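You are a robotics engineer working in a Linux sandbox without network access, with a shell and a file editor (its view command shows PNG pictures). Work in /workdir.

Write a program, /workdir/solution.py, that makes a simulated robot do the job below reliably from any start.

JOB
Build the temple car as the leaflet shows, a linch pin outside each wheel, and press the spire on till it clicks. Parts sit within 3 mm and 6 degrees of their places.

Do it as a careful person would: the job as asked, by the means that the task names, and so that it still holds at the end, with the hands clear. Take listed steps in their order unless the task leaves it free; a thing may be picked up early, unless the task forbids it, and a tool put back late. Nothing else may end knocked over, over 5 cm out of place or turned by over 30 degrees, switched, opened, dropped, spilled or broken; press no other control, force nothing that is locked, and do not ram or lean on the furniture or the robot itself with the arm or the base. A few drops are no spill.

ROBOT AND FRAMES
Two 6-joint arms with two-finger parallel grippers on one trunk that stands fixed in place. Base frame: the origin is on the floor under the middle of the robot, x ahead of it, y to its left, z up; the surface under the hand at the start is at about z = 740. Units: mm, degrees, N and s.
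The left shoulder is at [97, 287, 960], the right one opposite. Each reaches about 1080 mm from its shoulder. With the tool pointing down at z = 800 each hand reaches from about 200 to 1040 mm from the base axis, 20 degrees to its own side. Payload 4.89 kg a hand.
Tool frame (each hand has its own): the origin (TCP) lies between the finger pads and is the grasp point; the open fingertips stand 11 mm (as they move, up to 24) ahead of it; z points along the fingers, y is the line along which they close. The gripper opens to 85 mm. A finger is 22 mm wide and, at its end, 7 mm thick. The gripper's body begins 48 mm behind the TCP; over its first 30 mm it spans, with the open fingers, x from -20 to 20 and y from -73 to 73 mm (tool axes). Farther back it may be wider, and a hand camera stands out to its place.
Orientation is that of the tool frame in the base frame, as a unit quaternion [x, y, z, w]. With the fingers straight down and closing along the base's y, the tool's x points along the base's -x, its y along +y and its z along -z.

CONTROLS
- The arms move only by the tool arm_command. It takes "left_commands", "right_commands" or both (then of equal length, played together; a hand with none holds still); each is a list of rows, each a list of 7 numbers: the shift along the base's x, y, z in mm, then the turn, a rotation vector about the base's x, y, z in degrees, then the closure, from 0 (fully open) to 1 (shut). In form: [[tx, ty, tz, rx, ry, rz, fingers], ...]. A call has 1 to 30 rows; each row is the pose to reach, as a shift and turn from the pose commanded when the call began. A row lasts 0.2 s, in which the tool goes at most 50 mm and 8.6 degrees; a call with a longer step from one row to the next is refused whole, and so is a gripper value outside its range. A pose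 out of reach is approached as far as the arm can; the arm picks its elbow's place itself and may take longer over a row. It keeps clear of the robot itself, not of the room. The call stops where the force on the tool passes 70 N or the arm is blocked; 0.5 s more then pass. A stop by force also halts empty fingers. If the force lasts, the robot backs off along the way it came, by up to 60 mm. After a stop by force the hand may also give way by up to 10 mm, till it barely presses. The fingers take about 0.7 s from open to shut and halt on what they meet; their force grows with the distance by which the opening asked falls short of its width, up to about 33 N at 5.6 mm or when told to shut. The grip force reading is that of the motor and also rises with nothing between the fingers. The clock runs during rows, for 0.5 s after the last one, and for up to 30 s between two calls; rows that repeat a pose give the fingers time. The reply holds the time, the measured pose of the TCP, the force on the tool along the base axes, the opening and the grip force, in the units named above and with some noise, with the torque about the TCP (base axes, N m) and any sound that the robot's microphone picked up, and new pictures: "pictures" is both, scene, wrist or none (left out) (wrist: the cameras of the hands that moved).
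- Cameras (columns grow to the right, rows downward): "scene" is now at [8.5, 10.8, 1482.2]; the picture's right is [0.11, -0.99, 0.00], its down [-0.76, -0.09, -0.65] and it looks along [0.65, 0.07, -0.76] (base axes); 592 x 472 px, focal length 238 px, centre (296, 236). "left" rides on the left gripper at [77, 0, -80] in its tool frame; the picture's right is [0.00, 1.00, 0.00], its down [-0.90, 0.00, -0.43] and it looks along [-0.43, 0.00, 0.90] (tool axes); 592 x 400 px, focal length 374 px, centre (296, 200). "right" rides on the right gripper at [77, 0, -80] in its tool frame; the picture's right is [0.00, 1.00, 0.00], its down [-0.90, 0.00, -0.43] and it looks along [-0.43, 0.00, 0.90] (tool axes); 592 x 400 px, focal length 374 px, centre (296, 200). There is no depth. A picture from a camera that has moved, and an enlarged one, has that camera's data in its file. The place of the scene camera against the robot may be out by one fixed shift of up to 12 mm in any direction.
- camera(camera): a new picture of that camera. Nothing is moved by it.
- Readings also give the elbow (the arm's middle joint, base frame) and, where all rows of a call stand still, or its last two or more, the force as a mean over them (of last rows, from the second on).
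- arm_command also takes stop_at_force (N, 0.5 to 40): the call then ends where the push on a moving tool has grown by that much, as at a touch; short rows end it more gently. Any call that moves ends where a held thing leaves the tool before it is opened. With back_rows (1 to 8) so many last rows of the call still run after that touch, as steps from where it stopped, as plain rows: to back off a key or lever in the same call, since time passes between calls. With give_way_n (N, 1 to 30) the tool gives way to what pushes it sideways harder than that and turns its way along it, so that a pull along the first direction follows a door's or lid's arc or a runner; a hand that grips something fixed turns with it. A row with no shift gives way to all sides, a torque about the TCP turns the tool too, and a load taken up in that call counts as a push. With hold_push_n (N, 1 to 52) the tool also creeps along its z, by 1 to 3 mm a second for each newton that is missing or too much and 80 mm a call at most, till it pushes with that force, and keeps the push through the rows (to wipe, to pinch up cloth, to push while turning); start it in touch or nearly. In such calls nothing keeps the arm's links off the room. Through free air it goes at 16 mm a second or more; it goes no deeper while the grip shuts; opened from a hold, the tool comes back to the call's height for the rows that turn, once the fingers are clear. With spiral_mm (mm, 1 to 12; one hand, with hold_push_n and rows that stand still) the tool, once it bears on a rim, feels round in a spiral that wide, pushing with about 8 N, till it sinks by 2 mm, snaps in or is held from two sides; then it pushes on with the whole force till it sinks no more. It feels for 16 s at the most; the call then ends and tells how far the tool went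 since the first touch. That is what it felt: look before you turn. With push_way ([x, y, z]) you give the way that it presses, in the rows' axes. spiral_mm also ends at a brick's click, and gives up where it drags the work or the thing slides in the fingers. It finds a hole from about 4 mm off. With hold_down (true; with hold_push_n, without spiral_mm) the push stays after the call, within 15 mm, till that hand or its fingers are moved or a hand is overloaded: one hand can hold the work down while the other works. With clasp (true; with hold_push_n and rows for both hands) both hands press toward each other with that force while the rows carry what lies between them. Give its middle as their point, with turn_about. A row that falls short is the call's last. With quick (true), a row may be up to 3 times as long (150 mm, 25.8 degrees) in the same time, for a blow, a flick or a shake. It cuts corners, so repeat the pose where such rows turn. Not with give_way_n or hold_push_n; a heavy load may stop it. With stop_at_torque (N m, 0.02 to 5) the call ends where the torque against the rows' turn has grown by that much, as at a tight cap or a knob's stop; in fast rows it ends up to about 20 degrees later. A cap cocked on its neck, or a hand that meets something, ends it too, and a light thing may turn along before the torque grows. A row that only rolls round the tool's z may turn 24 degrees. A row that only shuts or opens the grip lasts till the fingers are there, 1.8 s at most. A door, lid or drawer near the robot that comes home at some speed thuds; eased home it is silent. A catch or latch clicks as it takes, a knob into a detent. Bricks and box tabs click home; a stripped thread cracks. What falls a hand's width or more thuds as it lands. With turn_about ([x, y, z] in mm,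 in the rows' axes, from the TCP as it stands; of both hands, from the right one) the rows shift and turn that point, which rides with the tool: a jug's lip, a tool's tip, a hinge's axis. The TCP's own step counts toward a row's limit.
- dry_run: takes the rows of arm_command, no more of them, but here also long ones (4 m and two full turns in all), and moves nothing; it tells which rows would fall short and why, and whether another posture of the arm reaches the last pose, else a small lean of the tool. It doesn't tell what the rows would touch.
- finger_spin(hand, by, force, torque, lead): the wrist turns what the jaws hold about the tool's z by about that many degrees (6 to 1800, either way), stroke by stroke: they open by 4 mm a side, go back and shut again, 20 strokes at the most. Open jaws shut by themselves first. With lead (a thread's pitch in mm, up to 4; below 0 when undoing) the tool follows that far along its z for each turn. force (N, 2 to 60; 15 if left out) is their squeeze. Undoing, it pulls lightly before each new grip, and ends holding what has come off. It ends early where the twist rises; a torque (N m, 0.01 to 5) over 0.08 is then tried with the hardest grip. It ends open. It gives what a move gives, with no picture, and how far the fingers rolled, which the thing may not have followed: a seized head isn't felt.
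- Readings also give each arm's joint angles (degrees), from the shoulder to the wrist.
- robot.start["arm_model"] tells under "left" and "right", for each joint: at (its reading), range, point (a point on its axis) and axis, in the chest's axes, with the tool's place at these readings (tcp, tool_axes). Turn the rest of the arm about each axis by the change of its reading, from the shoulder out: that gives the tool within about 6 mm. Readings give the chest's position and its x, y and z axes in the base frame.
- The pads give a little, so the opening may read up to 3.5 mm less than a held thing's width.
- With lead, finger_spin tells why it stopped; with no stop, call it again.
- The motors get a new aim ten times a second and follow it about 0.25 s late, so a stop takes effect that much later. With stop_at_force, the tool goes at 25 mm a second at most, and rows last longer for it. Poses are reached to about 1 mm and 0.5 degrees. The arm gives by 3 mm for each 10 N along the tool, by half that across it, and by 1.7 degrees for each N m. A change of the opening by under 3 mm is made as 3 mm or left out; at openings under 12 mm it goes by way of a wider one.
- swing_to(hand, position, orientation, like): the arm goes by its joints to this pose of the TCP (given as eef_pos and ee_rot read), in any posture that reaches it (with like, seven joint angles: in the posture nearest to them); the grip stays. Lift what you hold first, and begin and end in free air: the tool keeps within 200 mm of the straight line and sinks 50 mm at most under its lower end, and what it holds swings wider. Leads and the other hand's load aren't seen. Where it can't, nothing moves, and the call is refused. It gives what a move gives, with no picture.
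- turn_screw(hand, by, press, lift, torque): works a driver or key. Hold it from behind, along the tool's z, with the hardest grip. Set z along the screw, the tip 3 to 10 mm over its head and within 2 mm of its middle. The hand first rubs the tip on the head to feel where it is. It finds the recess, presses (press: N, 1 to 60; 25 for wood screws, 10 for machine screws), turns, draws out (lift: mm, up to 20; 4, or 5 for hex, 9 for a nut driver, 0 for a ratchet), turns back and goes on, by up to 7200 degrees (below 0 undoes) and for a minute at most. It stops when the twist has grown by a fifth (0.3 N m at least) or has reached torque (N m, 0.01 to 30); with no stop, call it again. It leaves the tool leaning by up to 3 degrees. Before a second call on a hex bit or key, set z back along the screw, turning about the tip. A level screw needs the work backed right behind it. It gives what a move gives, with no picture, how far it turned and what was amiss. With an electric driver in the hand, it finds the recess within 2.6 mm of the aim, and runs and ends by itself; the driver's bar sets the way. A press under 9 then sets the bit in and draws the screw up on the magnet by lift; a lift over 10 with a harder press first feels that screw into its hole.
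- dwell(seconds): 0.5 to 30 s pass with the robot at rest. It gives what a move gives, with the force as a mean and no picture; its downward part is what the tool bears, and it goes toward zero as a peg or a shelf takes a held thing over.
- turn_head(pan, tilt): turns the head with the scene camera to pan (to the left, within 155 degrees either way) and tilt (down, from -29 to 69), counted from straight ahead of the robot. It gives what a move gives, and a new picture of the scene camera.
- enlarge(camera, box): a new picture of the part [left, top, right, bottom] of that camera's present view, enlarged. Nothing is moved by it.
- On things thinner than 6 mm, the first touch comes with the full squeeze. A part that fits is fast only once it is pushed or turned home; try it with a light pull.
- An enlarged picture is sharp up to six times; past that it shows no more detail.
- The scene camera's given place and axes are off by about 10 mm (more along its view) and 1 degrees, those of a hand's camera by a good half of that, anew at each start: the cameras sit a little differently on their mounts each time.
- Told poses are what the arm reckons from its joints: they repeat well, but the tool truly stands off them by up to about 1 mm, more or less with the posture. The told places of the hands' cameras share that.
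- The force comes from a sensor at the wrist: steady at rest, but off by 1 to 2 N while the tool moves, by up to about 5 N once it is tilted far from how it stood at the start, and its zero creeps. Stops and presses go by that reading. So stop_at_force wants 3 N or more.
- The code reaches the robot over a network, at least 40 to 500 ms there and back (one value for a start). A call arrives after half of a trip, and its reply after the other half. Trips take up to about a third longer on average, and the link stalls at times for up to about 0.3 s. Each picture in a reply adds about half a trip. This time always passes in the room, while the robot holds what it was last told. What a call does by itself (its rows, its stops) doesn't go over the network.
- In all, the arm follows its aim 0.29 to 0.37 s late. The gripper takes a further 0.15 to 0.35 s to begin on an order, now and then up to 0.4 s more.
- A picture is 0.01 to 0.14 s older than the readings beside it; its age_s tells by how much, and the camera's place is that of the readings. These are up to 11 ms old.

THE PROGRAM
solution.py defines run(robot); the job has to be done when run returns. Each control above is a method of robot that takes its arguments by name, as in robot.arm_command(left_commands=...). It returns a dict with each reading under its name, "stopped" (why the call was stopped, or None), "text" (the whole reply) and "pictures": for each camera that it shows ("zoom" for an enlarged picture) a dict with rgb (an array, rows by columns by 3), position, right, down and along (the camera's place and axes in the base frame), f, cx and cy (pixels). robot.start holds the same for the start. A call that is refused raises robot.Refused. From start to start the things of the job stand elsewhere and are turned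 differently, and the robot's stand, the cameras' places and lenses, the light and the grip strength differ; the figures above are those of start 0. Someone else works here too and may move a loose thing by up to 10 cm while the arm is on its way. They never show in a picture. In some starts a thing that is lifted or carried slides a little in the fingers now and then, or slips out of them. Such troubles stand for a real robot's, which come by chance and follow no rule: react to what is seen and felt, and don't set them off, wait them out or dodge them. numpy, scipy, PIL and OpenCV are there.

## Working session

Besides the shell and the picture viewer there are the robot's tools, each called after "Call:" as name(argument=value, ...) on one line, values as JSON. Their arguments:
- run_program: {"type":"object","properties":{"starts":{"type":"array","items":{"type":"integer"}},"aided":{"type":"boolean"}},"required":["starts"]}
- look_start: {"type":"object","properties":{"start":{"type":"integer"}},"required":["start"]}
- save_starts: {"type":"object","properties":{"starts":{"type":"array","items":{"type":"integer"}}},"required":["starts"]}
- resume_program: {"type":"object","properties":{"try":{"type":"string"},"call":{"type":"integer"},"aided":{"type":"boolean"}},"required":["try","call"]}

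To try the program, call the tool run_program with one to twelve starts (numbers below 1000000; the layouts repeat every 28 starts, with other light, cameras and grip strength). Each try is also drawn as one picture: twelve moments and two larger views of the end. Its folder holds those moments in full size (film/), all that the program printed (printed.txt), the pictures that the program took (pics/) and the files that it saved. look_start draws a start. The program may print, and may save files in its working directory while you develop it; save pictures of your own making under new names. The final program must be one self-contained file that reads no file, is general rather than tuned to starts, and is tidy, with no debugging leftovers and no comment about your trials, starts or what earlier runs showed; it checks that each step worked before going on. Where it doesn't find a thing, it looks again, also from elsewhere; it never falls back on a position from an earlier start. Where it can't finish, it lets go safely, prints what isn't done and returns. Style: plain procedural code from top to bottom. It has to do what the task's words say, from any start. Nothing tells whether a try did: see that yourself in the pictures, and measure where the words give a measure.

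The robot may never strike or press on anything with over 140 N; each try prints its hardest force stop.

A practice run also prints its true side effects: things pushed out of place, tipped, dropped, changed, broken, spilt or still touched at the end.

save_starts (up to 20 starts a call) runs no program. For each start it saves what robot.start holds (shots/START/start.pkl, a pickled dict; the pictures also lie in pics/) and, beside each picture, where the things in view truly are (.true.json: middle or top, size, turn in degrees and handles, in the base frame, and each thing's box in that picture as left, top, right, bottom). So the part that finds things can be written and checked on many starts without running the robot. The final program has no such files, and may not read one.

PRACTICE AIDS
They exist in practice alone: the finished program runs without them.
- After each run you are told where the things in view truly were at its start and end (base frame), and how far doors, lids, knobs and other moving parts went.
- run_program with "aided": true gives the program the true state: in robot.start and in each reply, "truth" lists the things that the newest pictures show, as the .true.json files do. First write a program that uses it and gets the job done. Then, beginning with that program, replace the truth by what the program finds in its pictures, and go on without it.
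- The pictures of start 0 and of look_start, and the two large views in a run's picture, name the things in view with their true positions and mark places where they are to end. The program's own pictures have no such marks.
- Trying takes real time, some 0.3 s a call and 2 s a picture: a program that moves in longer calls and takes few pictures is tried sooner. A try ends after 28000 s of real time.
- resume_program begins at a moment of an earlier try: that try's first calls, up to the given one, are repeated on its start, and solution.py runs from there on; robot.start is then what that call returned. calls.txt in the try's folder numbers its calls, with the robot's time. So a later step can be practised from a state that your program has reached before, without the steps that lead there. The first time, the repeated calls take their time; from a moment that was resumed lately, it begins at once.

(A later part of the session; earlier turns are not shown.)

```bash
cd /workdir/dev; cat src/30_vision.py
```

```text
# ---------------------------------------------------------------- pictures

def make_view(picture, fix, balance):
    """A picture with its camera pose, corrected by the calibration `fix`."""
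    told = pose(np.array([picture['right'], picture['down'], picture['along']], float).T, picture['position'])
    u, _, vt = np.linalg.svd(told[:3, :3])
    told[:3, :3] = u @ vt
    return Bag(rgb=np.asarray(picture['rgb']), told=told, T=told @ fix, balance=balance, colours=None, fingers=[],
               f=float(picture['f']), c=np.array([picture['cx'], picture['cy']], float))


def project(view, points):
    p = (np.asarray(points, float) - view.T[:3, 3]) @ view.T[:3, :3]
    return view.c + view.f * p[..., :2] / np.maximum(p[..., 2:], 1.0)


def rays_of(view, pixels):
    d = np.concatenate([(pixels - view.c) / view.f, np.ones((len(pixels), 1))], 1) @ view.T[:3, :3].T
    return d / np.linalg.norm(d, axis=1, keepdims=True)


def on_level(view, pixels, z):
    d = rays_of(view, np.atleast_2d(np.asarray(pixels, float)))
    return view.T[:3, 3] + d * (z - view.T[2, 3]) / d[:, 2:]


def inside(view, pixels, margin=0):
    height, width = view.rgb.shape[:2]
    return ((pixels >= margin) & (pixels <= (width - margin, height - margin))).all(-1)


def sample(image, pixels):
    q = (pixels - 0.5).astype(np.float32)
    return cv2.remap(image, q[..., 0], q[..., 1], cv2.INTER_LINEAR, borderMode=cv2.BORDER_REPLICATE)


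def ramp(x, a, b):
    return np.clip((x - a) / (b - a), 0, 1)


def grey_balance(rgb):
    """Channel gains that make the table top, the commonest pale colour, a neutral grey."""
    p = rgb[::4, ::4].reshape(-1, 3).astype(np.float32) + 1
    p = p[(p.min(1) > 50) & (p.max(1) < 235) & (p.min(1) > 0.72 * p.max(1))]
    if len(p) < 200:
        return np.ones(3, np.float32)
    return 1 / np.median(p / p.mean(1, keepdims=True), axis=0)


def colours_of(view):
    """For each colour class a map of how well each pixel fits it, from 0 to 1."""
    if view.colours is None:
        view.smooth = cv2.GaussianBlur(view.rgb.astype(np.float32) * (view.balance / 255), (0, 0), 0.7)
        hue, saturation, value = cv2.split(cv2.cvtColor(view.smooth, cv2.COLOR_RGB2HSV))
        hue = np.where(hue > 270, hue - 360, hue)
        s = saturation * value / (value + 0.07)
        warm = ramp(hue, 12, 22) * ramp(hue, 70, 55)
        plain = ramp(s, 0.22, 0.1)
        pale = value[(plain > 0.9) & (value > 0.2)]
        grey = view.grey = np.median(pale) if len(pale) > 500 else 0.5
        bright = ramp(value / grey, 1.05, 1.35)
        maps = np.zeros((8,) + hue.shape, np.float32)
        maps[RED] = ramp(hue, -40, -25) * ramp(hue, 22, 12) * ramp(s, 0.16, 0.36)
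        maps[GREEN] = ramp(hue, 65, 90) * ramp(hue, 190, 170) * ramp(s, 0.12, 0.3)
        maps[GOLD] = warm * ramp(s, 0.38, 0.58)
        maps[WOOD] = warm * ramp(s, 0.1, 0.24) * ramp(s, 0.72, 0.55)
        maps[CREAM] = np.maximum(warm * ramp(s, 0.07, 0.16), bright) * ramp(s, 0.5, 0.33)
        maps[DARK] = ramp(value / grey, 0.6, 0.3)
        maps[PLAIN] = plain
        view.colours = maps
    return view.colours


# ---------------------------------------------------------------- fitting a shape to the edges in pictures

def visible_edges(view, thing, others):
    """Edge points of a thing that show in the view, with the colours to expect on both sides."""
    eye = view.T[:3, 3]
    points, tangents = outline_points(thing.shape, apply(inverse(thing.T), eye))
    world = apply(thing.T, points)
    pixels = project(view, world)
    along = project(view, world + 0.1 * tangents @ thing.T[:3, :3].T) - pixels
    length = np.linalg.norm(along, axis=1)
    far = np.linalg.norm(world - eye, axis=1)
    keep = inside(view, pixels, 4) & (length > 0.015 * view.f / far)
    points, pixels, far = points[keep], pixels[keep], far[keep]
    normals = along[keep][:, ::-1] * (1, -1) / length[keep, None]

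    def sides(things, offset):
        both = np.concatenate([pixels - offset[:, None] * normals, pixels + offset[:, None] * normals])
        depth, colour = cast_all(things, eye, rays_of(view, both))
        return depth.reshape(2, -1) - far, colour.reshape(2, -1)

    depth, colour = sides([thing], 0.02 * view.f / far)
    keep = (np.abs(depth.min(0)) < 1.8) & (colour[0] != colour[1])
    points, pixels, normals, far, own = points[keep], pixels[keep], normals[keep], far[keep], colour[:, keep]
    owned = np.abs(depth[:, keep]) < 1.8
    depth, colour = sides([thing] + list(others) + view.fingers, np.maximum(1.5, 0.4 * view.f / far))
    keep = (depth.min(0) > -5) & (colour[0] != colour[1]) & ((colour == own) | ~owned).all(0)
    keep &= (colour.min(0) != GREEN) | (colour.max(0) != DARK)
    return Bag(points=points[keep], normals=normals[keep], colour=colour[:, keep], owned=owned[:, keep])


def match_edges(view, edges, T, reach):
    """Looks along each edge's normal, up to `reach` mm, for the expected change of colour."""
    world = apply(T, edges.points)
    pixels = project(view, world)
    scale = view.f / np.linalg.norm(world.mean(0) - view.T[:3, 3])
    step = max(0.7, reach * scale / 16)
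    half, flank = int(np.ceil(max(reach * scale, 2.5) / step)), int(np.clip(0.9 * scale / step, 3, 6))
    offsets = np.arange(-half - 2 * flank, half + 2 * flank + 1) * step
    line = pixels[:, None] + offsets[None, :, None] * edges.normals[:, None]
    aside = edges.normals[:, None, ::-1] * (1, -1)
    maps = colours_of(view)
    rgb = sum(sample(view.smooth, line + k * aside) for k in (-1, 0, 1)) / 3
    fits = np.stack([sample(m, line) for m in maps])
    rows = np.arange(len(pixels))
    value = rgb.max(2)
    fits[HOLE] = ramp(value / (value.max(1, keepdims=True) + 1e-3), 0.95, 0.6)
    fits[GREEN] = np.maximum(fits[GREEN], 0.7 * ramp(value / view.grey, 0.2, 0.1))
    own = [fits[edges.colour[k], rows] * edges.owned[k][:, None] for k in (0, 1)]
    total = np.pad(np.cumsum(own[1] - own[0], 1), ((0, 0), (1, 0)))
    middle = np.arange(2 * flank, 2 * flank + 2 * half + 1)
    score = (total[:, middle + flank + 1] - total[:, middle + 1] - total[:, middle] + total[:, middle - flank]) / flank
    score /= np.maximum(1, edges.owned.sum(0) * 0.7)[:, None]
    best = middle[(score * np.exp(-0.35 * (offsets[middle] / offsets[middle[-1]]) ** 2)).argmax(1)]
    strength = score[rows, best - middle[0]]
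    window = rgb[rows[:, None], best[:, None] + np.arange(-flank - 1, flank + 2)]
    contrast = window[:, -2:].mean(1) - window[:, :2].mean(1)
    rise = np.maximum(((window[:, 2:] - window[:, :-2]) * contrast[:, None]).sum(2), 0)
    rise = np.maximum(rise - 0.4 * rise.max(1, keepdims=True), 0) + 1e-9
    found = offsets[best] + step * (rise * np.arange(-flank, flank + 1)).sum(1) / rise.sum(1)
    target = pixels + found[:, None] * edges.normals
    weight = ramp(strength, 0.2, 0.55) * ramp(np.linalg.norm(contrast, axis=1), 0.03, 0.1) * inside(view, target, 2)
    return target, weight


def edge_terms(view, edges, T, target, pivot):
    """Distances (mm) of the edges from their matches, and their change with a small shift and turn."""
    world = apply(T, edges.points)
    local = apply(inverse(view.T), world)
    error = ((project(view, world) - target) * edges.normals).sum(1) * local[:, 2] / view.f
    push = np.c_[edges.normals, -(edges.normals * local[:, :2]).sum(1) / local[:, 2]] @ view.T[:3, :3].T
    return error, np.c_[push, np.cross(world - pivot, push)]


def stiffness(shifts, turns, axes=np.eye(3)):
    """Prior weights for a pose that is known to within these mm and degrees along the given axes."""
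    K = np.zeros((6, 6))
    K[:3, :3] = axes @ np.diag(np.asarray(shifts, float) ** -2) @ axes.T
    K[3:, 3:] = axes @ np.diag(np.radians(turns) ** -2.0) @ axes.T
    return K


def robust(error, weight, reach):
    return weight * np.maximum(1 - (error / max(0.7, reach)) ** 2, 0) ** 2 / max(0.4, 0.4 * reach) ** 2


def fit(thing, views, prior, others=(), reaches=(6, 3, 1.5, 0.8)):
    """The pose near thing.T that fits the views best, with the share of its edges found there."""
    trial = Bag(shape=thing.shape, T=thing.T.copy(), share=0.0, count=0, certainty=np.zeros((6, 6)))
    home = apply(thing.T, thing.shape.centre)
    for reach in reaches:
        seen = [(view, visible_edges(view, trial, others)) for view in views]
        seen = [(view, edges) for view, edges in seen if len(edges.points) > 5]
        if not seen:
            trial.share, trial.count = 0.0, 0
            break
        for _ in range(2):
            matches = [match_edges(view, edges, trial.T, reach) for view, edges in seen]
            weight = np.concatenate([w for _, w in matches])
            for _ in range(4):
                pivot = apply(trial.T, thing.shape.centre)
                terms = [edge_terms(v, e, trial.T, m[0], pivot) for (v, e), m in zip(seen, matches)]
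                error, J = (np.concatenate(t) for t in zip(*terms))
                w = robust(error, weight, reach * 1.2)
                away = np.r_[pivot - home, rotation_vector(trial.T @ inverse(thing.T))]
                trial.certainty = J.T @ (J * w[:, None])
                d = -np.linalg.solve(trial.certainty + prior, J.T @ (w * error) + prior @ away)
                trial.T = shift(d[:3]) @ about(pivot, rotation(d[3:])) @ trial.T
        grain = np.concatenate([np.full(len(e.points), np.linalg.norm(home - v.T[:3, 3]) / v.f) for v, e in seen])
        trial.share, trial.count = float(np.mean((weight > 0.3) & (np.abs(error) < 0.5 + grain))), len(error)
    return trial


def solve_mount(views, fits, T, doubt):
    """The camera correction and the body's level pose, its height within `doubt`, that reconcile single views."""
    centre = SHAPES['body'].centre
    posture = np.diag([0.35 ** 2] * 3 + [np.radians(0.08) ** 2] * 3)
    seen = [inverse(view.T) @ found.T for view, found in zip(views, fits)]
    weights = [np.linalg.cholesky(np.linalg.inv(np.linalg.inv(found.certainty + 1e-3 * np.eye(6)) + posture)).T
               for found in fits]

    def unpack(x):
        return shift(x[:3]) @ rotation(x[3:6]), shift(x[6:9]) @ about(T[:3, 3], turn('z', x[9])) @ T

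    def errors(x):
        fix, body = unpack(x)
        out = [x[:3] / 6, x[3:6] / np.radians(0.8), x[8:9] / doubt]
        for view, M, W in zip(views, seen, weights):
            there = view.told @ fix @ M
            out.append(W @ np.r_[apply(there, centre) - apply(body, centre), rotation_vector(there @ inverse(body))])
        return np.concatenate(out)

    return unpack(least_squares(errors, np.zeros(10), loss='soft_l1', f_scale=2, x_scale='jac').x)
```

```bash
cd /workdir/dev; cat src/40_arms.py src/50_motion.py
```

```text
# ---------------------------------------------------------------- the arms' reach and the room that they take

HANDS = ('left', 'right')
SHOULDER = np.array([60.0, 420.0, 960.0])
UPPER_ARM, FOREARM, WRIST_OFFSET, WRIST_LINK, TOOL_LENGTH = 425.0, 392.2, 133.5, 100.0, 242.0
JOINT_LOW = np.array([-120, -70, 14, -20, 25, -171])
JOINT_HIGH = np.array([120, 100, 155, 205, 155, 171])
MIRROR = np.diag([1.0, -1.0, 1.0, 1.0])
FULL_OPENING = 85.2
CAMERA = shift(77, 0, -80) @ turn('y', -25.46) @ turn('z', 90)


def other(hand):
    return 'right' if hand == 'left' else 'left'


def side(hand):
    return 1 if hand == 'left' else -1


def shoulder(hand):
    return SHOULDER * (1, side(hand), 1)


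def solve_arm(hand, T):
    """Joint angles and the points from elbow to wrist for a tool pose, or None out of reach."""
    if hand == 'right':
        T = MIRROR @ T @ MIRROR
    x, z = T[:3, 0], T[:3, 2]
    wrist = T[:3, 3] - TOOL_LENGTH * z - SHOULDER
    radius = np.hypot(wrist[0], wrist[1])
    if radius < 2 * WRIST_OFFSET:
        return None
    bearing = np.arctan2(wrist[1], wrist[0]) + np.arcsin(WRIST_OFFSET / radius)
    out, across = np.array([np.cos(bearing), np.sin(bearing), 0]), np.array([-np.sin(bearing), np.cos(bearing), 0])
    if abs(z @ across) > 0.99:
        return None
    link = unit(np.array([-z[2] * across[1], z[2] * across[0], z[0] * across[1] - z[1] * across[0]]))
    knee = wrist - WRIST_LINK * link
    far, high = knee @ out, knee[2]
    cosine = (far ** 2 + high ** 2 - UPPER_ARM ** 2 - FOREARM ** 2) / (2 * UPPER_ARM * FOREARM)
    if abs(cosine) > 1:
        return None
    bend = np.arccos(cosine)
    lift = np.arctan2(far, high) - np.arctan2(FOREARM * np.sin(bend), UPPER_ARM + FOREARM * cosine)
    joints = np.degrees([-bearing, lift, bend, lift + bend + np.pi / 2 - np.arctan2(link @ out, link[2]),
                         np.pi / 2 + np.arcsin(z @ across), np.arctan2(-link @ T[:3, 1], -link @ x)])
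    elbow = UPPER_ARM * (np.sin(lift) * out + np.cos(lift) * Z)
    points = SHOULDER + np.array([elbow, knee + WRIST_OFFSET * across, knee, wrist, wrist + 70 * z])
    return Bag(joints=joints, points=points * (1, side(hand), 1))


def reaches(hand, T, spare=0):
    arm = solve_arm(hand, T)
    return arm is not None and (arm.joints > JOINT_LOW + spare).all() and (arm.joints < JOINT_HIGH - spare).all()


def tool_axes(hand, joints):
    """The tool's orientation at these joint angles."""
    q = joints
    T = turn('z', -q[0]) @ turn('y', q[1] + q[2] - q[3]) @ turn('x', q[4] - 90) @ turn('z', q[5]) @ downward(180)
    return (T if hand == 'left' else MIRROR @ T @ MIRROR)[:3, :3]


def fingertip(width):
    """How far the fingertips stand ahead of the TCP at an opening."""
    return float(np.interp(width, [0, 12, 30, 42, 57, 72, 85], [24, 24.4, 23.7, 22.3, 19.6, 15.7, 11.2]))


def finger_blocks(width, opening=None):
    """The fingers in tool axes, over their whole stroke from `width` to `opening`."""
    inner, outer = width / 2, (opening or width) / 2
    front, back = fingertip(width), fingertip(opening or width)
    blocks = []
    for s in (1, -1):
        blocks += [block((-11, 11), sorted((s * inner, s * (outer + 7))), (back - 38, front), DARK),
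                   block((-8, 8), sorted((s * (inner + 6), s * (outer + 13.5))), (back - 45, front - 6), DARK),
                   block((-14.5, 14.5), sorted((s * inner, s * (outer + 14))), (back - 59, front - 38), DARK),
                   block((-13, 13), sorted((s * inner, s * (outer + 33))), (back - 59, front - 44), DARK)]
    return np.array(blocks)


def hand_blocks(width, opening=None):
    linkage = 67 + (opening or width) / 9
    return np.r_[finger_blocks(width, opening), [
        block((-20, 20), (-linkage, linkage), (-100, -48), DARK),
        block((-20, 20), (6, linkage), (-48, fingertip(width) - 58), DARK),
        block((-20, 20), (-linkage, -6), (-48, fingertip(width) - 58), DARK),
        block((-39, 39), (-39, 39), (-200, -98), DARK),
        block((-58, -30), (-20, 20), (-126, -83), DARK),
        block((38, 100), (-19, 19), (-130, -81), DARK)]]


def block_corners(blocks):
    return blocks[:, [[i, j, k] for i in (0, 3) for j in (1, 4) for k in (2, 5)]].reshape(-1, 3)


def block_gaps(blocks, points):
    """How far each point is from the blocks, up to 40 mm; all in the same axes."""
    gaps = np.full(len(points), 40.0)
    near = ((points > blocks[:, :3].min(0) - 40) & (points < blocks[:, 3:6].max(0) + 40)).all(1)
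    p = points[near][:, None]
    d = np.maximum(np.maximum(blocks[:, :3] - p, p - blocks[:, 3:6]), 0)
    gaps[near] = np.minimum(40, np.sqrt(np.einsum('ijk,ijk->ij', d, d).min(1)))
    return gaps


def block_gap(blocks, points):
    return float(block_gaps(blocks, points).min(initial=40))


def swept(blocks, way):
    """The room that blocks take while they move along a way."""
    return blocks + np.r_[np.minimum(way, 0), np.maximum(way, 0), 0]


def arm_gap(hand, T, points):
    """The least distance of forearm and wrist from the table and from points."""
    arm = solve_arm(hand, T)
    if arm is None:
        return -100.0
    gap = arm.points[:, 2].min() - S.table.z
    points = points[points[:, 2] > arm.points[:, 2].min() - 110]
    for a, b in zip(arm.points[:-1], arm.points[1:]):
        if len(points):
            s = np.clip((points - a) @ (b - a) / ((b - a) @ (b - a)), 0, 1)
            gap = min(gap, np.linalg.norm(points - a - s[:, None] * (b - a), axis=1).min())
    return gap - 62


def cloud(things, near=None, within=330):
    """Surface points of the things, as far as they lie near a place."""
    points = np.concatenate([apply(t.T, t.shape.skin) for t in things] + [np.zeros((0, 3))])
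    return points if near is None else points[np.linalg.norm(points - near, axis=1) < within]


def hand_cloud(hand, T, width):
    """Points on a hand and its wrist, as an obstacle for the other one."""
    points = apply(T, skin_points(Bag(lathes=[], blocks=hand_blocks(width)), 4))
    joints = solve_arm(hand, T).points
    ball = np.array([(i, j, k) for i in (-1, 0, 1) for j in (-1, 0, 1) for k in (-1, 0, 1) if i or j or k], float)
    ball *= 45 / np.linalg.norm(ball, axis=1, keepdims=True)
    along = np.concatenate([np.linspace(a, b, 8) for a, b in zip(joints[:-1], joints[1:])])
    return np.r_[points, (along[:, None] + ball).reshape(-1, 3)]


def thinned(points, cell=7.0):
    keys = np.floor(points / cell).astype(np.int64) @ np.array([1, 1 << 12, 1 << 24])
    return points[np.unique(keys, return_index=True)[1]]
# ---------------------------------------------------------------- moving

S = Bag()


class Trouble(Exception):
    """A step did not go as planned."""


def note(reply):
    S.readings.update(reply)
    heard = str(reply.get('heard', ''))
    S.clicked = 'pop' not in heard and (S.clicked or 'snap' in heard or 'click' in heard)
    return reply


def tool(hand):
    return pose(Rotation.from_quat(S.readings[hand + '_ee_rot']).as_matrix(), S.readings[hand + '_eef_pos'])


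def width_of(hand):
    return S.readings[hand + '_grip_width']


def force_on(hand):
    return np.array(S.readings[hand + '_ft_force'], float)


def between(A, B, share):
    T = rotation(share * rotation_vector(B @ inverse(A))) @ A
    T[:3, 3] = A[:3, 3] + share * (B[:3, 3] - A[:3, 3])
    return T


def distance(A, B):
    return float(np.linalg.norm(A[:3, 3] - B[:3, 3]))


def turned(A, B):
    return float(np.degrees(np.linalg.norm(rotation_vector(B @ inverse(A)))))


def straight(A, B, step=44):
    count = int(np.ceil(max(distance(A, B) / step, turned(A, B) / min(7.5, step), 1e-6)))
    return [between(A, B, (k + 1) / count) for k in range(count)]


def by_joints(hand, A, B, step=44):
    """A straight way for the TCP, on which the wrist turns the way round that its joints allow."""
    a, b = solve_arm(hand, A), solve_arm(hand, B)
    if a is None or b is None:
        return straight(A, B, step)

    def at(share):
        return pose(tool_axes(hand, a.joints + share * (b.joints - a.joints)),
                    A[:3, 3] + share * (B[:3, 3] - A[:3, 3]))

    rate = 8 * max(turned(at(k / 8), at((k + 1) / 8)) for k in range(8))
    count = int(np.ceil(max(distance(A, B), rate * 5.9, 1e-6) / step))
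    return [at((k + 1) / count) for k in range(count)]


def play(ways, settle=2, **options):
    """Plays a list of tool poses for each given hand, in as many calls as that takes."""
    length = max(len(way) for way in ways.values()) + settle
    ways = {hand: way + way[-1:] * (length - len(way)) for hand, way in ways.items()}
    done = 0
    while done < length:
        end = done + 1
        while end < min(length, done + 30) and all(turned(S.aim[h], way[end]) < 160 for h, way in ways.items()):
            end += 1
        commands = {hand + '_commands': [
            [*map(float, T[:3, 3] - S.aim[hand][:3, 3]),
             *map(float, np.degrees(rotation_vector(T @ inverse(S.aim[hand])))), max(0.0, 1 - S.opening[hand] / FULL_OPENING)]
            for T in way[done:end]] for hand, way in ways.items()}
        reply = note(S.robot.arm_command(**commands, **options))
        for hand, way in ways.items():
            trust = 1.0 if reply['stopped'] or distance(way[end - 1], tool(hand)) > 4 else 0.4 * (end == length)
            S.aim[hand] = between(way[end - 1], tool(hand), trust)
        for hand in HANDS:
            if S.held[hand]:
                S.held[hand].T = tool(hand) @ S.held[hand].hold
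        if reply['stopped']:
            break
        done = end
    return reply


def follow(ways, settle=2):
    """Plays ways through free air, where nothing should stop the hands."""
    stopped = play(ways, settle)['stopped']
    if stopped:
        raise Trouble(stopped)


def glide(hand, T, step=20, settle=2):
    follow({hand: straight(S.aim[hand], T, step)}, settle)


def feel(hand, stops, force, step=5):
    """Goes straight from stop to stop unless it meets something. Tells whether it did."""
    way = [T for A, B in zip([S.aim[hand]] + stops, stops) for T in straight(A, B, step)]
    return bool(play({hand: way}, 1, stop_at_force=force)['stopped'])


def set_fingers(hand, opening):
    S.opening[hand] = float(np.clip(opening, 0, FULL_OPENING))
    play({hand: [S.aim[hand]]}, 1)


def surroundings(hand, without=()):
    """Points on all that this hand has to keep clear of."""
    things = [t for t in S.things if t is not S.held[hand] and t not in without]
    return np.r_[cloud(things), hand_cloud(other(hand), tool(other(hand)), width_of(other(hand)))]


def load_block(hold, shape):
    """The room that a held thing takes, in tool axes."""
    points = apply(hold, shape.skin)
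    return np.r_[points.min(0), points.max(0), DARK][None]


def room(hand, T, blocks, points):
    """How far the hand, with these blocks, and its arm stay from the points and the table."""
    return min(block_gap(blocks, apply(inverse(T), points)), arm_gap(hand, T, points) + 10,
               apply(T, block_corners(blocks))[:, 2].min() - S.table.z + 4)


def blocks_of(hand):
    held = S.held[hand]
    if held:
        return np.r_[hand_blocks(width_of(hand)), load_block(held.hold, held.shape)]
    return hand_blocks(*sorted((width_of(hand), S.opening[hand])))


def raised(hand, T, z):
    """The pose straight above T at this height, or as high as the arm reaches."""
    poses = (shift(0, 0, rise) @ T for rise in np.arange(z - T[2, 3], 0, -10))
    return next((P for P in poses if reaches(hand, P, -2)), T)


def route(hand, goal):
    """The lowest clear way to a pose: straight, or up, across and down. It is slow where room is short."""
    start, blocks, points = S.aim[hand], blocks_of(hand), thinned(surroundings(hand), 5)
    ends = [(T, min(0.6 * gap, gap - 1)) for T in (start, goal) for gap in [room(hand, T, blocks, points)]]

    def leg(A, B):
        way, owed = [], 0
        for T in by_joints(hand, A, B, 10.9):
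            gap = room(hand, T, blocks, points) if reaches(hand, T, -4) else -100
            if gap < min(24, *(least + np.hypot(*(T - end)[:2, 3]) / 3 for end, least in ends)):
                return None
            owed += 1 if gap > 25 else 2 if gap > 10 else 4
            if owed > 4:
                way.append(last)
                owed = 1 if gap > 25 else 2 if gap > 10 else 4
            last = T
        return way + [B]

    way = leg(start, goal)
    if way:
        return way
    for z in np.arange(min(start[2, 3], goal[2, 3]) + 25, S.table.z + 480, 25):
        A, B = (raised(hand, T, z) for T in (start, goal))
        for pull in (0, 60, 140):
            C, D = (raised(hand, shift(pull * unit((shoulder(hand) - T[:3, 3]) * (1, 1, 0))) @ T, z) for T in (A, B))
            stops, way = [start, A] + ([C, D] if pull else []) + [B, goal], []
            for P, Q in zip(stops[:-1], stops[1:]):
                steps = leg(P, Q) if distance(P, Q) + turned(P, Q) > 0.5 else []
                if steps is None:
                    break
                way += steps + steps[-1:]
            else:
                return way[:-1]
    raise Trouble('no clear way for the %s hand' % hand)


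def rest_pose(hand):
    return shift(430, side(hand) * 560, S.table.z + 270) @ downward(180)


def travel(hand, goal, opening=None, alone=True):
    """Takes a hand through free air to a pose; the other one first gets out of the way."""
    if alone and distance(S.aim[other(hand)], rest_pose(other(hand))) > 10:
        travel(other(hand), rest_pose(other(hand)), alone=False)
    if opening is not None:
        S.opening[hand] = float(min(opening, FULL_OPENING))
    follow({hand: route(hand, goal)})
```

```bash
cd /workdir/dev; cat src/55_finding.py
```

```text
# ---------------------------------------------------------------- finding things

def new_thing(name, T):
    return Bag(name=name, shape=SHAPES[name], T=T, state='fixed' if name in RACKS + ('leaflet',) else 'loose',
               share=0.0, tries=0)


def middle(thing):
    return apply(thing.T, thing.shape.centre)


def resting(name, tilt, yaw, place, floor):
    """The pose of a thing that rests at the height `floor` with its middle over a place."""
    T = turn('z', yaw) @ turn('y', tilt) @ shift(-SHAPES[name].centre)
    lift = 2 if name == 'pillar' and tilt == 0 else 0
    return shift(place[0], place[1], floor + lift - apply(T, SHAPES[name].skin)[:, 2].min()) @ T


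def on_deck(thing):
    return apply(thing.T, thing.shape.skin)[:, 2].min() > S.table.z + DECK - 10


def on_table(points, margin=0):
    return (np.abs(apply(inverse(S.table.T), points)[..., :2]) < S.table.half - margin).all(-1)


def outline_table(view):
    """Sets the outline of the table's grey top from a scene picture."""
    grid = np.stack(np.meshgrid(np.arange(250, 1600, 4.0), np.arange(-1100, 1100, 4.0), [S.table.z]), -1)[:, :, 0]
    rgb = cv2.GaussianBlur(sample(view.rgb, project(view, grid)).astype(np.float32), (0, 0), 1) + 1
    value = rgb.mean(2)
    tint = rgb / value[..., None]
    ahead = (np.abs(grid[..., 0] - 750) < 250) & (np.abs(grid[..., 1]) < 550) & (np.ptp(tint, axis=2) < 0.45)
    if ahead.sum() < 4000:
        raise Trouble('the table is not in view')
    value /= np.median(value[ahead])
    grey = (np.abs(tint - np.median(tint[ahead], axis=0)).max(2) < 0.09) & (value > 0.4) & (value < 1.33)
    labels = ndimage.label(ndimage.binary_opening(grey, np.ones((5, 5))))[0]
    top = grid[(np.bincount(labels[ahead], minlength=labels.max() + 1) > 400)[labels] & (labels > 0)]
    if not len(top):
        raise Trouble('the table is not in view')
    ticks = np.arange(-1500, 1800, 8.0)

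    def profiles(yaw):
        return [ndimage.gaussian_filter1d(np.histogram(along, ticks)[0] * 1.0, 1)
                for along in apply(turn('z', -yaw), top).T[:2]]

    yaw = max(np.arange(-20.25, 21, 0.5), key=lambda a: sum((np.diff(p) ** 2).sum() for p in profiles(a)))
    ends = np.array([ticks[np.flatnonzero(p > 0.45 * np.percentile(p[p > 1], 75))[[0, -1]] + (0, 1)]
                     for p in profiles(yaw)])
    S.table.T, S.table.half = turn('z', yaw) @ shift(*ends.mean(1), S.table.z), np.ptp(ends, axis=1) / 2


def find_leaflet(views, centre, span):
    """The leaning board whose border is brightest against what lies around it, within a span of a place."""
    edge = [(0, y, 0, 0, 0, 1) for y in np.linspace(-200, 200, 20)]
    edge += [(0, s * 215, z, 0, -s, 0) for s in (1, -1) for z in np.linspace(10, 280, 10)]
    points, inward = np.array(edge, float)[:, :3], np.array(edge, float)[:, 3:]
    whites = [cv2.morphologyEx((view.rgb * view.balance).min(2).astype(np.float32), cv2.MORPH_CLOSE, np.ones((5, 5)))
              for view in views]
    best, yaws = np.array(centre, float), np.arange(-21, 22, 3)
    for step in (8, 3):
        ticks = np.arange(-span, span + 1, step)
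        places = best + np.stack(np.meshgrid(ticks, ticks, [0]), -1).reshape(-1, 3)
        scores = np.zeros((len(yaws), len(places)))
        for score, yaw in zip(scores, yaws):
            T = turn('z', yaw) @ turn('y', LEAFLET_LEAN)
            for view, white in zip(views, whites):
                on, off = (project(view, places[:, None] + apply(T, points + s * (step + 2) * inward)) for s in (1, -1))
                contrast = np.log((sample(white, on) + 30) / (sample(white, off) + 30)).clip(-0.25, 0.25)
                score += (contrast * inside(view, on) * inside(view, off)).sum(1)
        i, k = np.unravel_index(scores.argmax(), scores.shape)
        best, yaw, yaws, span = places[k], yaws[i], yaws[i] + np.arange(-3, 3.1, 0.75), 12
    TRACE('leaflet', best.round(), yaw, scores.max().round(1))
    return new_thing('leaflet', shift(best) @ turn('z', yaw) @ turn('y', LEAFLET_LEAN))


def cover(view, mask, thing, margin):
    """Marks the pixels that a thing takes up."""
    points = apply(thing.T, thing.shape.skin)
    ahead = (points - view.T[:3, 3]) @ view.T[:3, 2]
    pixels = project(view, points[ahead > 20])
    shown = inside(view, pixels, 0.01)
    if shown.any():
        marks = np.ones(mask.shape, np.uint8)
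        marks[tuple(pixels[shown].astype(int).T[::-1])] = 0
        scale = view.f / np.percentile(ahead[ahead > 20][shown], 20)
        mask |= cv2.distanceTransform(marks, cv2.DIST_L2, 3) <= (2 + margin) * scale + 1


def all_pixels(view):
    height, width = view.rgb.shape[:2]
    return np.stack(np.meshgrid(np.arange(width) + 0.5, np.arange(height) + 0.5), -1).reshape(-1, 2)


def over_deck(view):
    """The pixels in which new things may show on the car's deck."""
    known = np.zeros(view.rgb.shape[:2], bool)
    for thing in view.fingers + [t for t in S.things if middle(t)[2] > S.table.z + DECK]:
        cover(view, known, thing, 0.5)
    places = [apply(inverse(S.body.T), on_level(view, all_pixels(view), S.table.z + DECK + z)) for z in (0, 15)]
    return (np.abs(np.array(places)[..., :2]) < (SIDE, 81)).all(2).any(0).reshape(known.shape) & ~known


def unexplained(view):
    """The pixels in which new things may show: over the table, and clear of all that is known."""
    maps = colours_of(view)
    height, width = maps.shape[1:]
    places = on_level(view, all_pixels(view), S.table.z)
    known = np.zeros((height, width), bool)
    for thing in S.things + view.fingers:
        cover(view, known, thing, 0.5)
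    for leaflet in named('leaflet', 'fixed'):
        behind = apply(inverse(leaflet.T), places).reshape(height, width, 3)
        known |= (behind[..., 0] > 0) & (np.abs(behind[..., 1]) < 228)
    top = on_table(places, 45).reshape(height, width).astype(np.uint8)
    near = on_table(places, -45).reshape(height, width)
    labels = ndimage.label(ndimage.binary_opening(near & ~known & (maps[PLAIN] > 0.7), np.ones((5, 5))))[0]
    bare = (np.bincount(labels.ravel()) > 0.04 * labels.size)[labels] & (labels > 0)
    if bare.any():
        cv2.fillConvexPoly(top, cv2.convexHull(cv2.findNonZero(bare.astype(np.uint8))), 1)
    return ((top > 0) | near & (maps[GREEN] > 0.5) & (maps[DARK] < 0.9)) & ~known


def gains(view):
    """For each colour class: how much each pixel speaks for (1) or against (-1) a thing of that colour."""
    if not hasattr(view, 'gains'):
        maps = colours_of(view)
        fits = maps.copy()
        for due, seen, share in ((GOLD, WOOD, 0.65), (WOOD, GOLD, 0.4), (CREAM, WOOD, 0.6), (WOOD, CREAM, 0.4)):
            fits[due] = np.maximum(fits[due], share * maps[seen])
        view.gains = (1.5 * fits - 0.5 - 0.5 * maps[PLAIN] * (1 - fits)) * (1 - maps[DARK] * (1 - fits))
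        view.gains[[DARK, PLAIN, HOLE]] = 0
    return view.gains


def stencil(view, shape, T, others=()):
    """Pixels on a thing, the colours due there, and the area in square mm that each stands for."""
    eye = view.T[:3, 3]
    skin = project(view, apply(T, shape.skin[::7]))
    low, high = skin.min(0), skin.max(0)
    ticks = (np.arange(20) + 0.5) / 20
    pixels = low + np.stack(np.meshgrid(ticks, ticks), -1).reshape(-1, 2) * (high - low)
    rays = rays_of(view, pixels)
    depth, colour = cast(shape, T, eye, rays)
    hit = np.isfinite(depth) & (colour < DARK) & (depth < cast_all(others, eye, rays)[0] + 0.5)
    return pixels[hit], colour[hit], np.prod(high - low) / 400 * (np.linalg.norm(apply(T, shape.centre) - eye) / view.f) ** 2


def evidence(view, thing, others=(), mask=None):
    """The area that speaks for a thing at its pose, less that against it, and the area that shows at all."""
    if (middle(thing) - view.T[:3, 3]) @ view.T[:3, 2] < 40:
        return np.zeros(2)
    pixels, colour, area = stencil(view, thing.shape, thing.T, list(others) + view.fingers)
    shown = inside(view, pixels, 1)
    u, v = pixels[shown].astype(int).T
    weight = np.ones(len(u)) if mask is None else mask[v, u]
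    return area * np.array([gains(view)[colour[shown], v, u] @ weight, weight.sum()])


def guesses(view, patch, names, floor):
    """For each way that a thing can rest, the pose that best explains a patch of the picture."""
    v, u = np.nonzero(patch)
    centre = np.array([u.mean(), v.mean()]) + 0.5
    place = on_level(view, centre, floor + 20)[0]
    scale = view.f / np.linalg.norm(place - view.T[:3, 3])
    present = colours_of(view)[:, v, u].sum(1) / scale ** 2
    table = np.pad(gains(view) * view.mask, ((0, 0), (1, 1), (1, 1)))
    closeness = cv2.distanceTransform((~patch).astype(np.uint8), cv2.DIST_L2, 3)
    found = []
    for name in names:
        shape = SHAPES[name]
        step = max(1, round(scale * max(1.5, shape.radius / 14)))
        spots = np.argwhere(closeness[::step, ::step] < 0.45 * shape.radius * scale)[:, ::-1] * step
        for tilt, span in RESTS[name] + UPSETS.get(name, []):
            best = None
            for yaw in np.arange(0, span or 1, 12):
                T = resting(name, tilt, yaw, place, floor)
                height = apply(T, shape.centre)[2]
                T = resting(name, tilt, yaw, on_level(view, centre, height)[0], floor)
                pixels, colour, area = stencil(view, shape, T)
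                if np.minimum(np.bincount(colour, minlength=8) * area, present).sum() < 0.2 * len(colour) * area:
                    break
                q = (spots[:, None] + np.floor(pixels - centre + 1.5).astype(int)).clip(0, np.array(table.shape[:0:-1]) - 1)
                score = table[colour, q[..., 1], q[..., 0]].sum(1) * area
                if best is None or score.max() > best[0]:
                    there = on_level(view, spots[score.argmax()] + 0.5, height)[0]
                    best = score.max(), name, resting(name, tilt, yaw, there, floor)
            if best and best[0] > 15:
                found.append(best)
    return sorted(found, key=lambda guess: -guess[0])


def shape_area(thing):
    return np.prod(np.sort(np.ptp(thing.shape.skin, axis=0))[1:])


def neighbours(thing, within=60):
    return [t for t in S.things if t is not thing
            and np.linalg.norm(middle(t) - middle(thing)) < t.shape.radius + thing.shape.radius + within]


def level_prior(thing, slack=10):
    """A thing on the table may slide and turn, but hardly rise or tilt."""
    round_upright = thing.name not in RACKS + ('body', 'canopy') and abs(thing.T[2, 2]) > 0.9
    return stiffness([slack, slack, 0.01], [0.003, 0.003, 0.1 if round_upright else 15])


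def convincing(agreement, share):
    return min(agreement, share) > 0.25 and agreement + share > 0.85


def discover(views, names, near=None, within=150, deck=False):
    """Adds the things on the table, or on the car's deck, that explain patches for which nothing known accounts."""
    floor = S.table.z + DECK * deck
    for view in views:
        view.mask = over_deck(view) if deck else unexplained(view)
        view.seeds = view.mask & (colours_of(view)[GREEN if deck else RED:CREAM].max(0) > 0.5)
    for _ in range(40 * len(views)):
        patches = []
        for view in views:
            count, labels, stats, centres = cv2.connectedComponentsWithStats(view.seeds.astype(np.uint8))
            places = on_level(view, centres, floor + 10)
            areas = stats[:, 4] * (np.linalg.norm(places - view.T[:3, 3], axis=1) / view.f) ** 2
            patches += [(areas[k], view, labels, k) for k in range(1, count) if areas[k] > 60
                        and (near is None or np.linalg.norm((places[k] - near)[:2]) < within)]
        if not patches:
            return
        _, view, labels, k = max(patches, key=lambda patch: patch[0])
        rivals = guesses(view, labels == k, names, floor)[:4]
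        winner, most = None, 0
        for score, name, T in rivals:
            if score < 0.5 * rivals[0][0]:
                break
            thing = new_thing(name, T)
            seeing = [v for v in views if evidence(v, thing, mask=v.mask)[1] > 30]
            found = fit(thing, seeing, level_prior(thing), neighbours(thing), (5, 2.5, 1.2))
            thing.T, thing.share = found.T, found.share
            for_it, shown = sum((evidence(v, thing, mask=v.mask) for v in seeing), np.zeros(2))
            TRACE(name, round(T[2, 2], 1), middle(thing).round(), 'score', round(score), 'for', round(for_it), 'of', round(shown), 'share', round(found.share, 2), found.count)
            if convincing(for_it / max(shown, 0.3 * shape_area(thing)), found.share) and for_it * (0.5 + found.share) > most:
                winner, most = thing, for_it * (0.5 + found.share)
        TRACE('->', winner and winner.name)
        if winner is None:
            view.seeds &= labels != k
            continue
        S.things.append(winner)
        for v in views:
            known = ~v.mask
            cover(v, known, winner, 0.5)
            v.mask = ~known
            v.seeds &= v.mask


def confirm(view, thing):
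    """Refits a thing that should show in the view. Tells whether it is there; None if too little of it shows."""
    others = neighbours(thing, 120)
    if evidence(view, thing, others)[1] < 0.3 * shape_area(thing):
        return None
    found = fit(thing, [view], level_prior(thing, 6), others, (5, 2.5, 1.2, 0.8))
    if found.share < 0.6 and thing.state == 'loose':
        leaning = fit(found, [view], stiffness([4, 4, 3], [8, 8, 8]), others, (4, 2.5, 1.2, 0.8))
        if leaning.share > max(0.7, found.share + 0.2) and apply(leaning.T, thing.shape.skin)[:, 2].min() > S.table.z - 1.5:
            found = leaning
    for_it, shown = evidence(view, found, others)
    TRACE('confirm', thing.name, middle(found).round(1), 'moved', (middle(found) - middle(thing)).round(1), 'agree', for_it / max(shown, 1), 'share', found.share, found.count)
    if not convincing(for_it / max(shown, 1), found.share):
        return False
    thing.T, thing.share = found.T, found.share
    return True


def lose(thing):
    """Strikes a thing off the list, and notes that it has to be looked for."""
    S.things.remove(thing)
    S.lost.append(thing)


def short_of(name):
    return sum(t.name == name for t in S.things) < sum(slot.name == name for slot in S.slots)


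def review(view, near, within=110):
    """Brings the list of things on the table up to date around a place."""
    for thing in [t for t in S.things if t.state in ('loose', 'fixed') and t.name != 'leaflet']:
        if np.linalg.norm((middle(thing) - near)[:2]) < within and confirm(view, thing) is False:
            for_it, shown = evidence(view, thing, neighbours(thing, 120))
            if thing.state == 'loose' or for_it < 0:
                lose(thing)
    discover([view], [name for name in RESTS if name != 'body'], near, within + 30)
```

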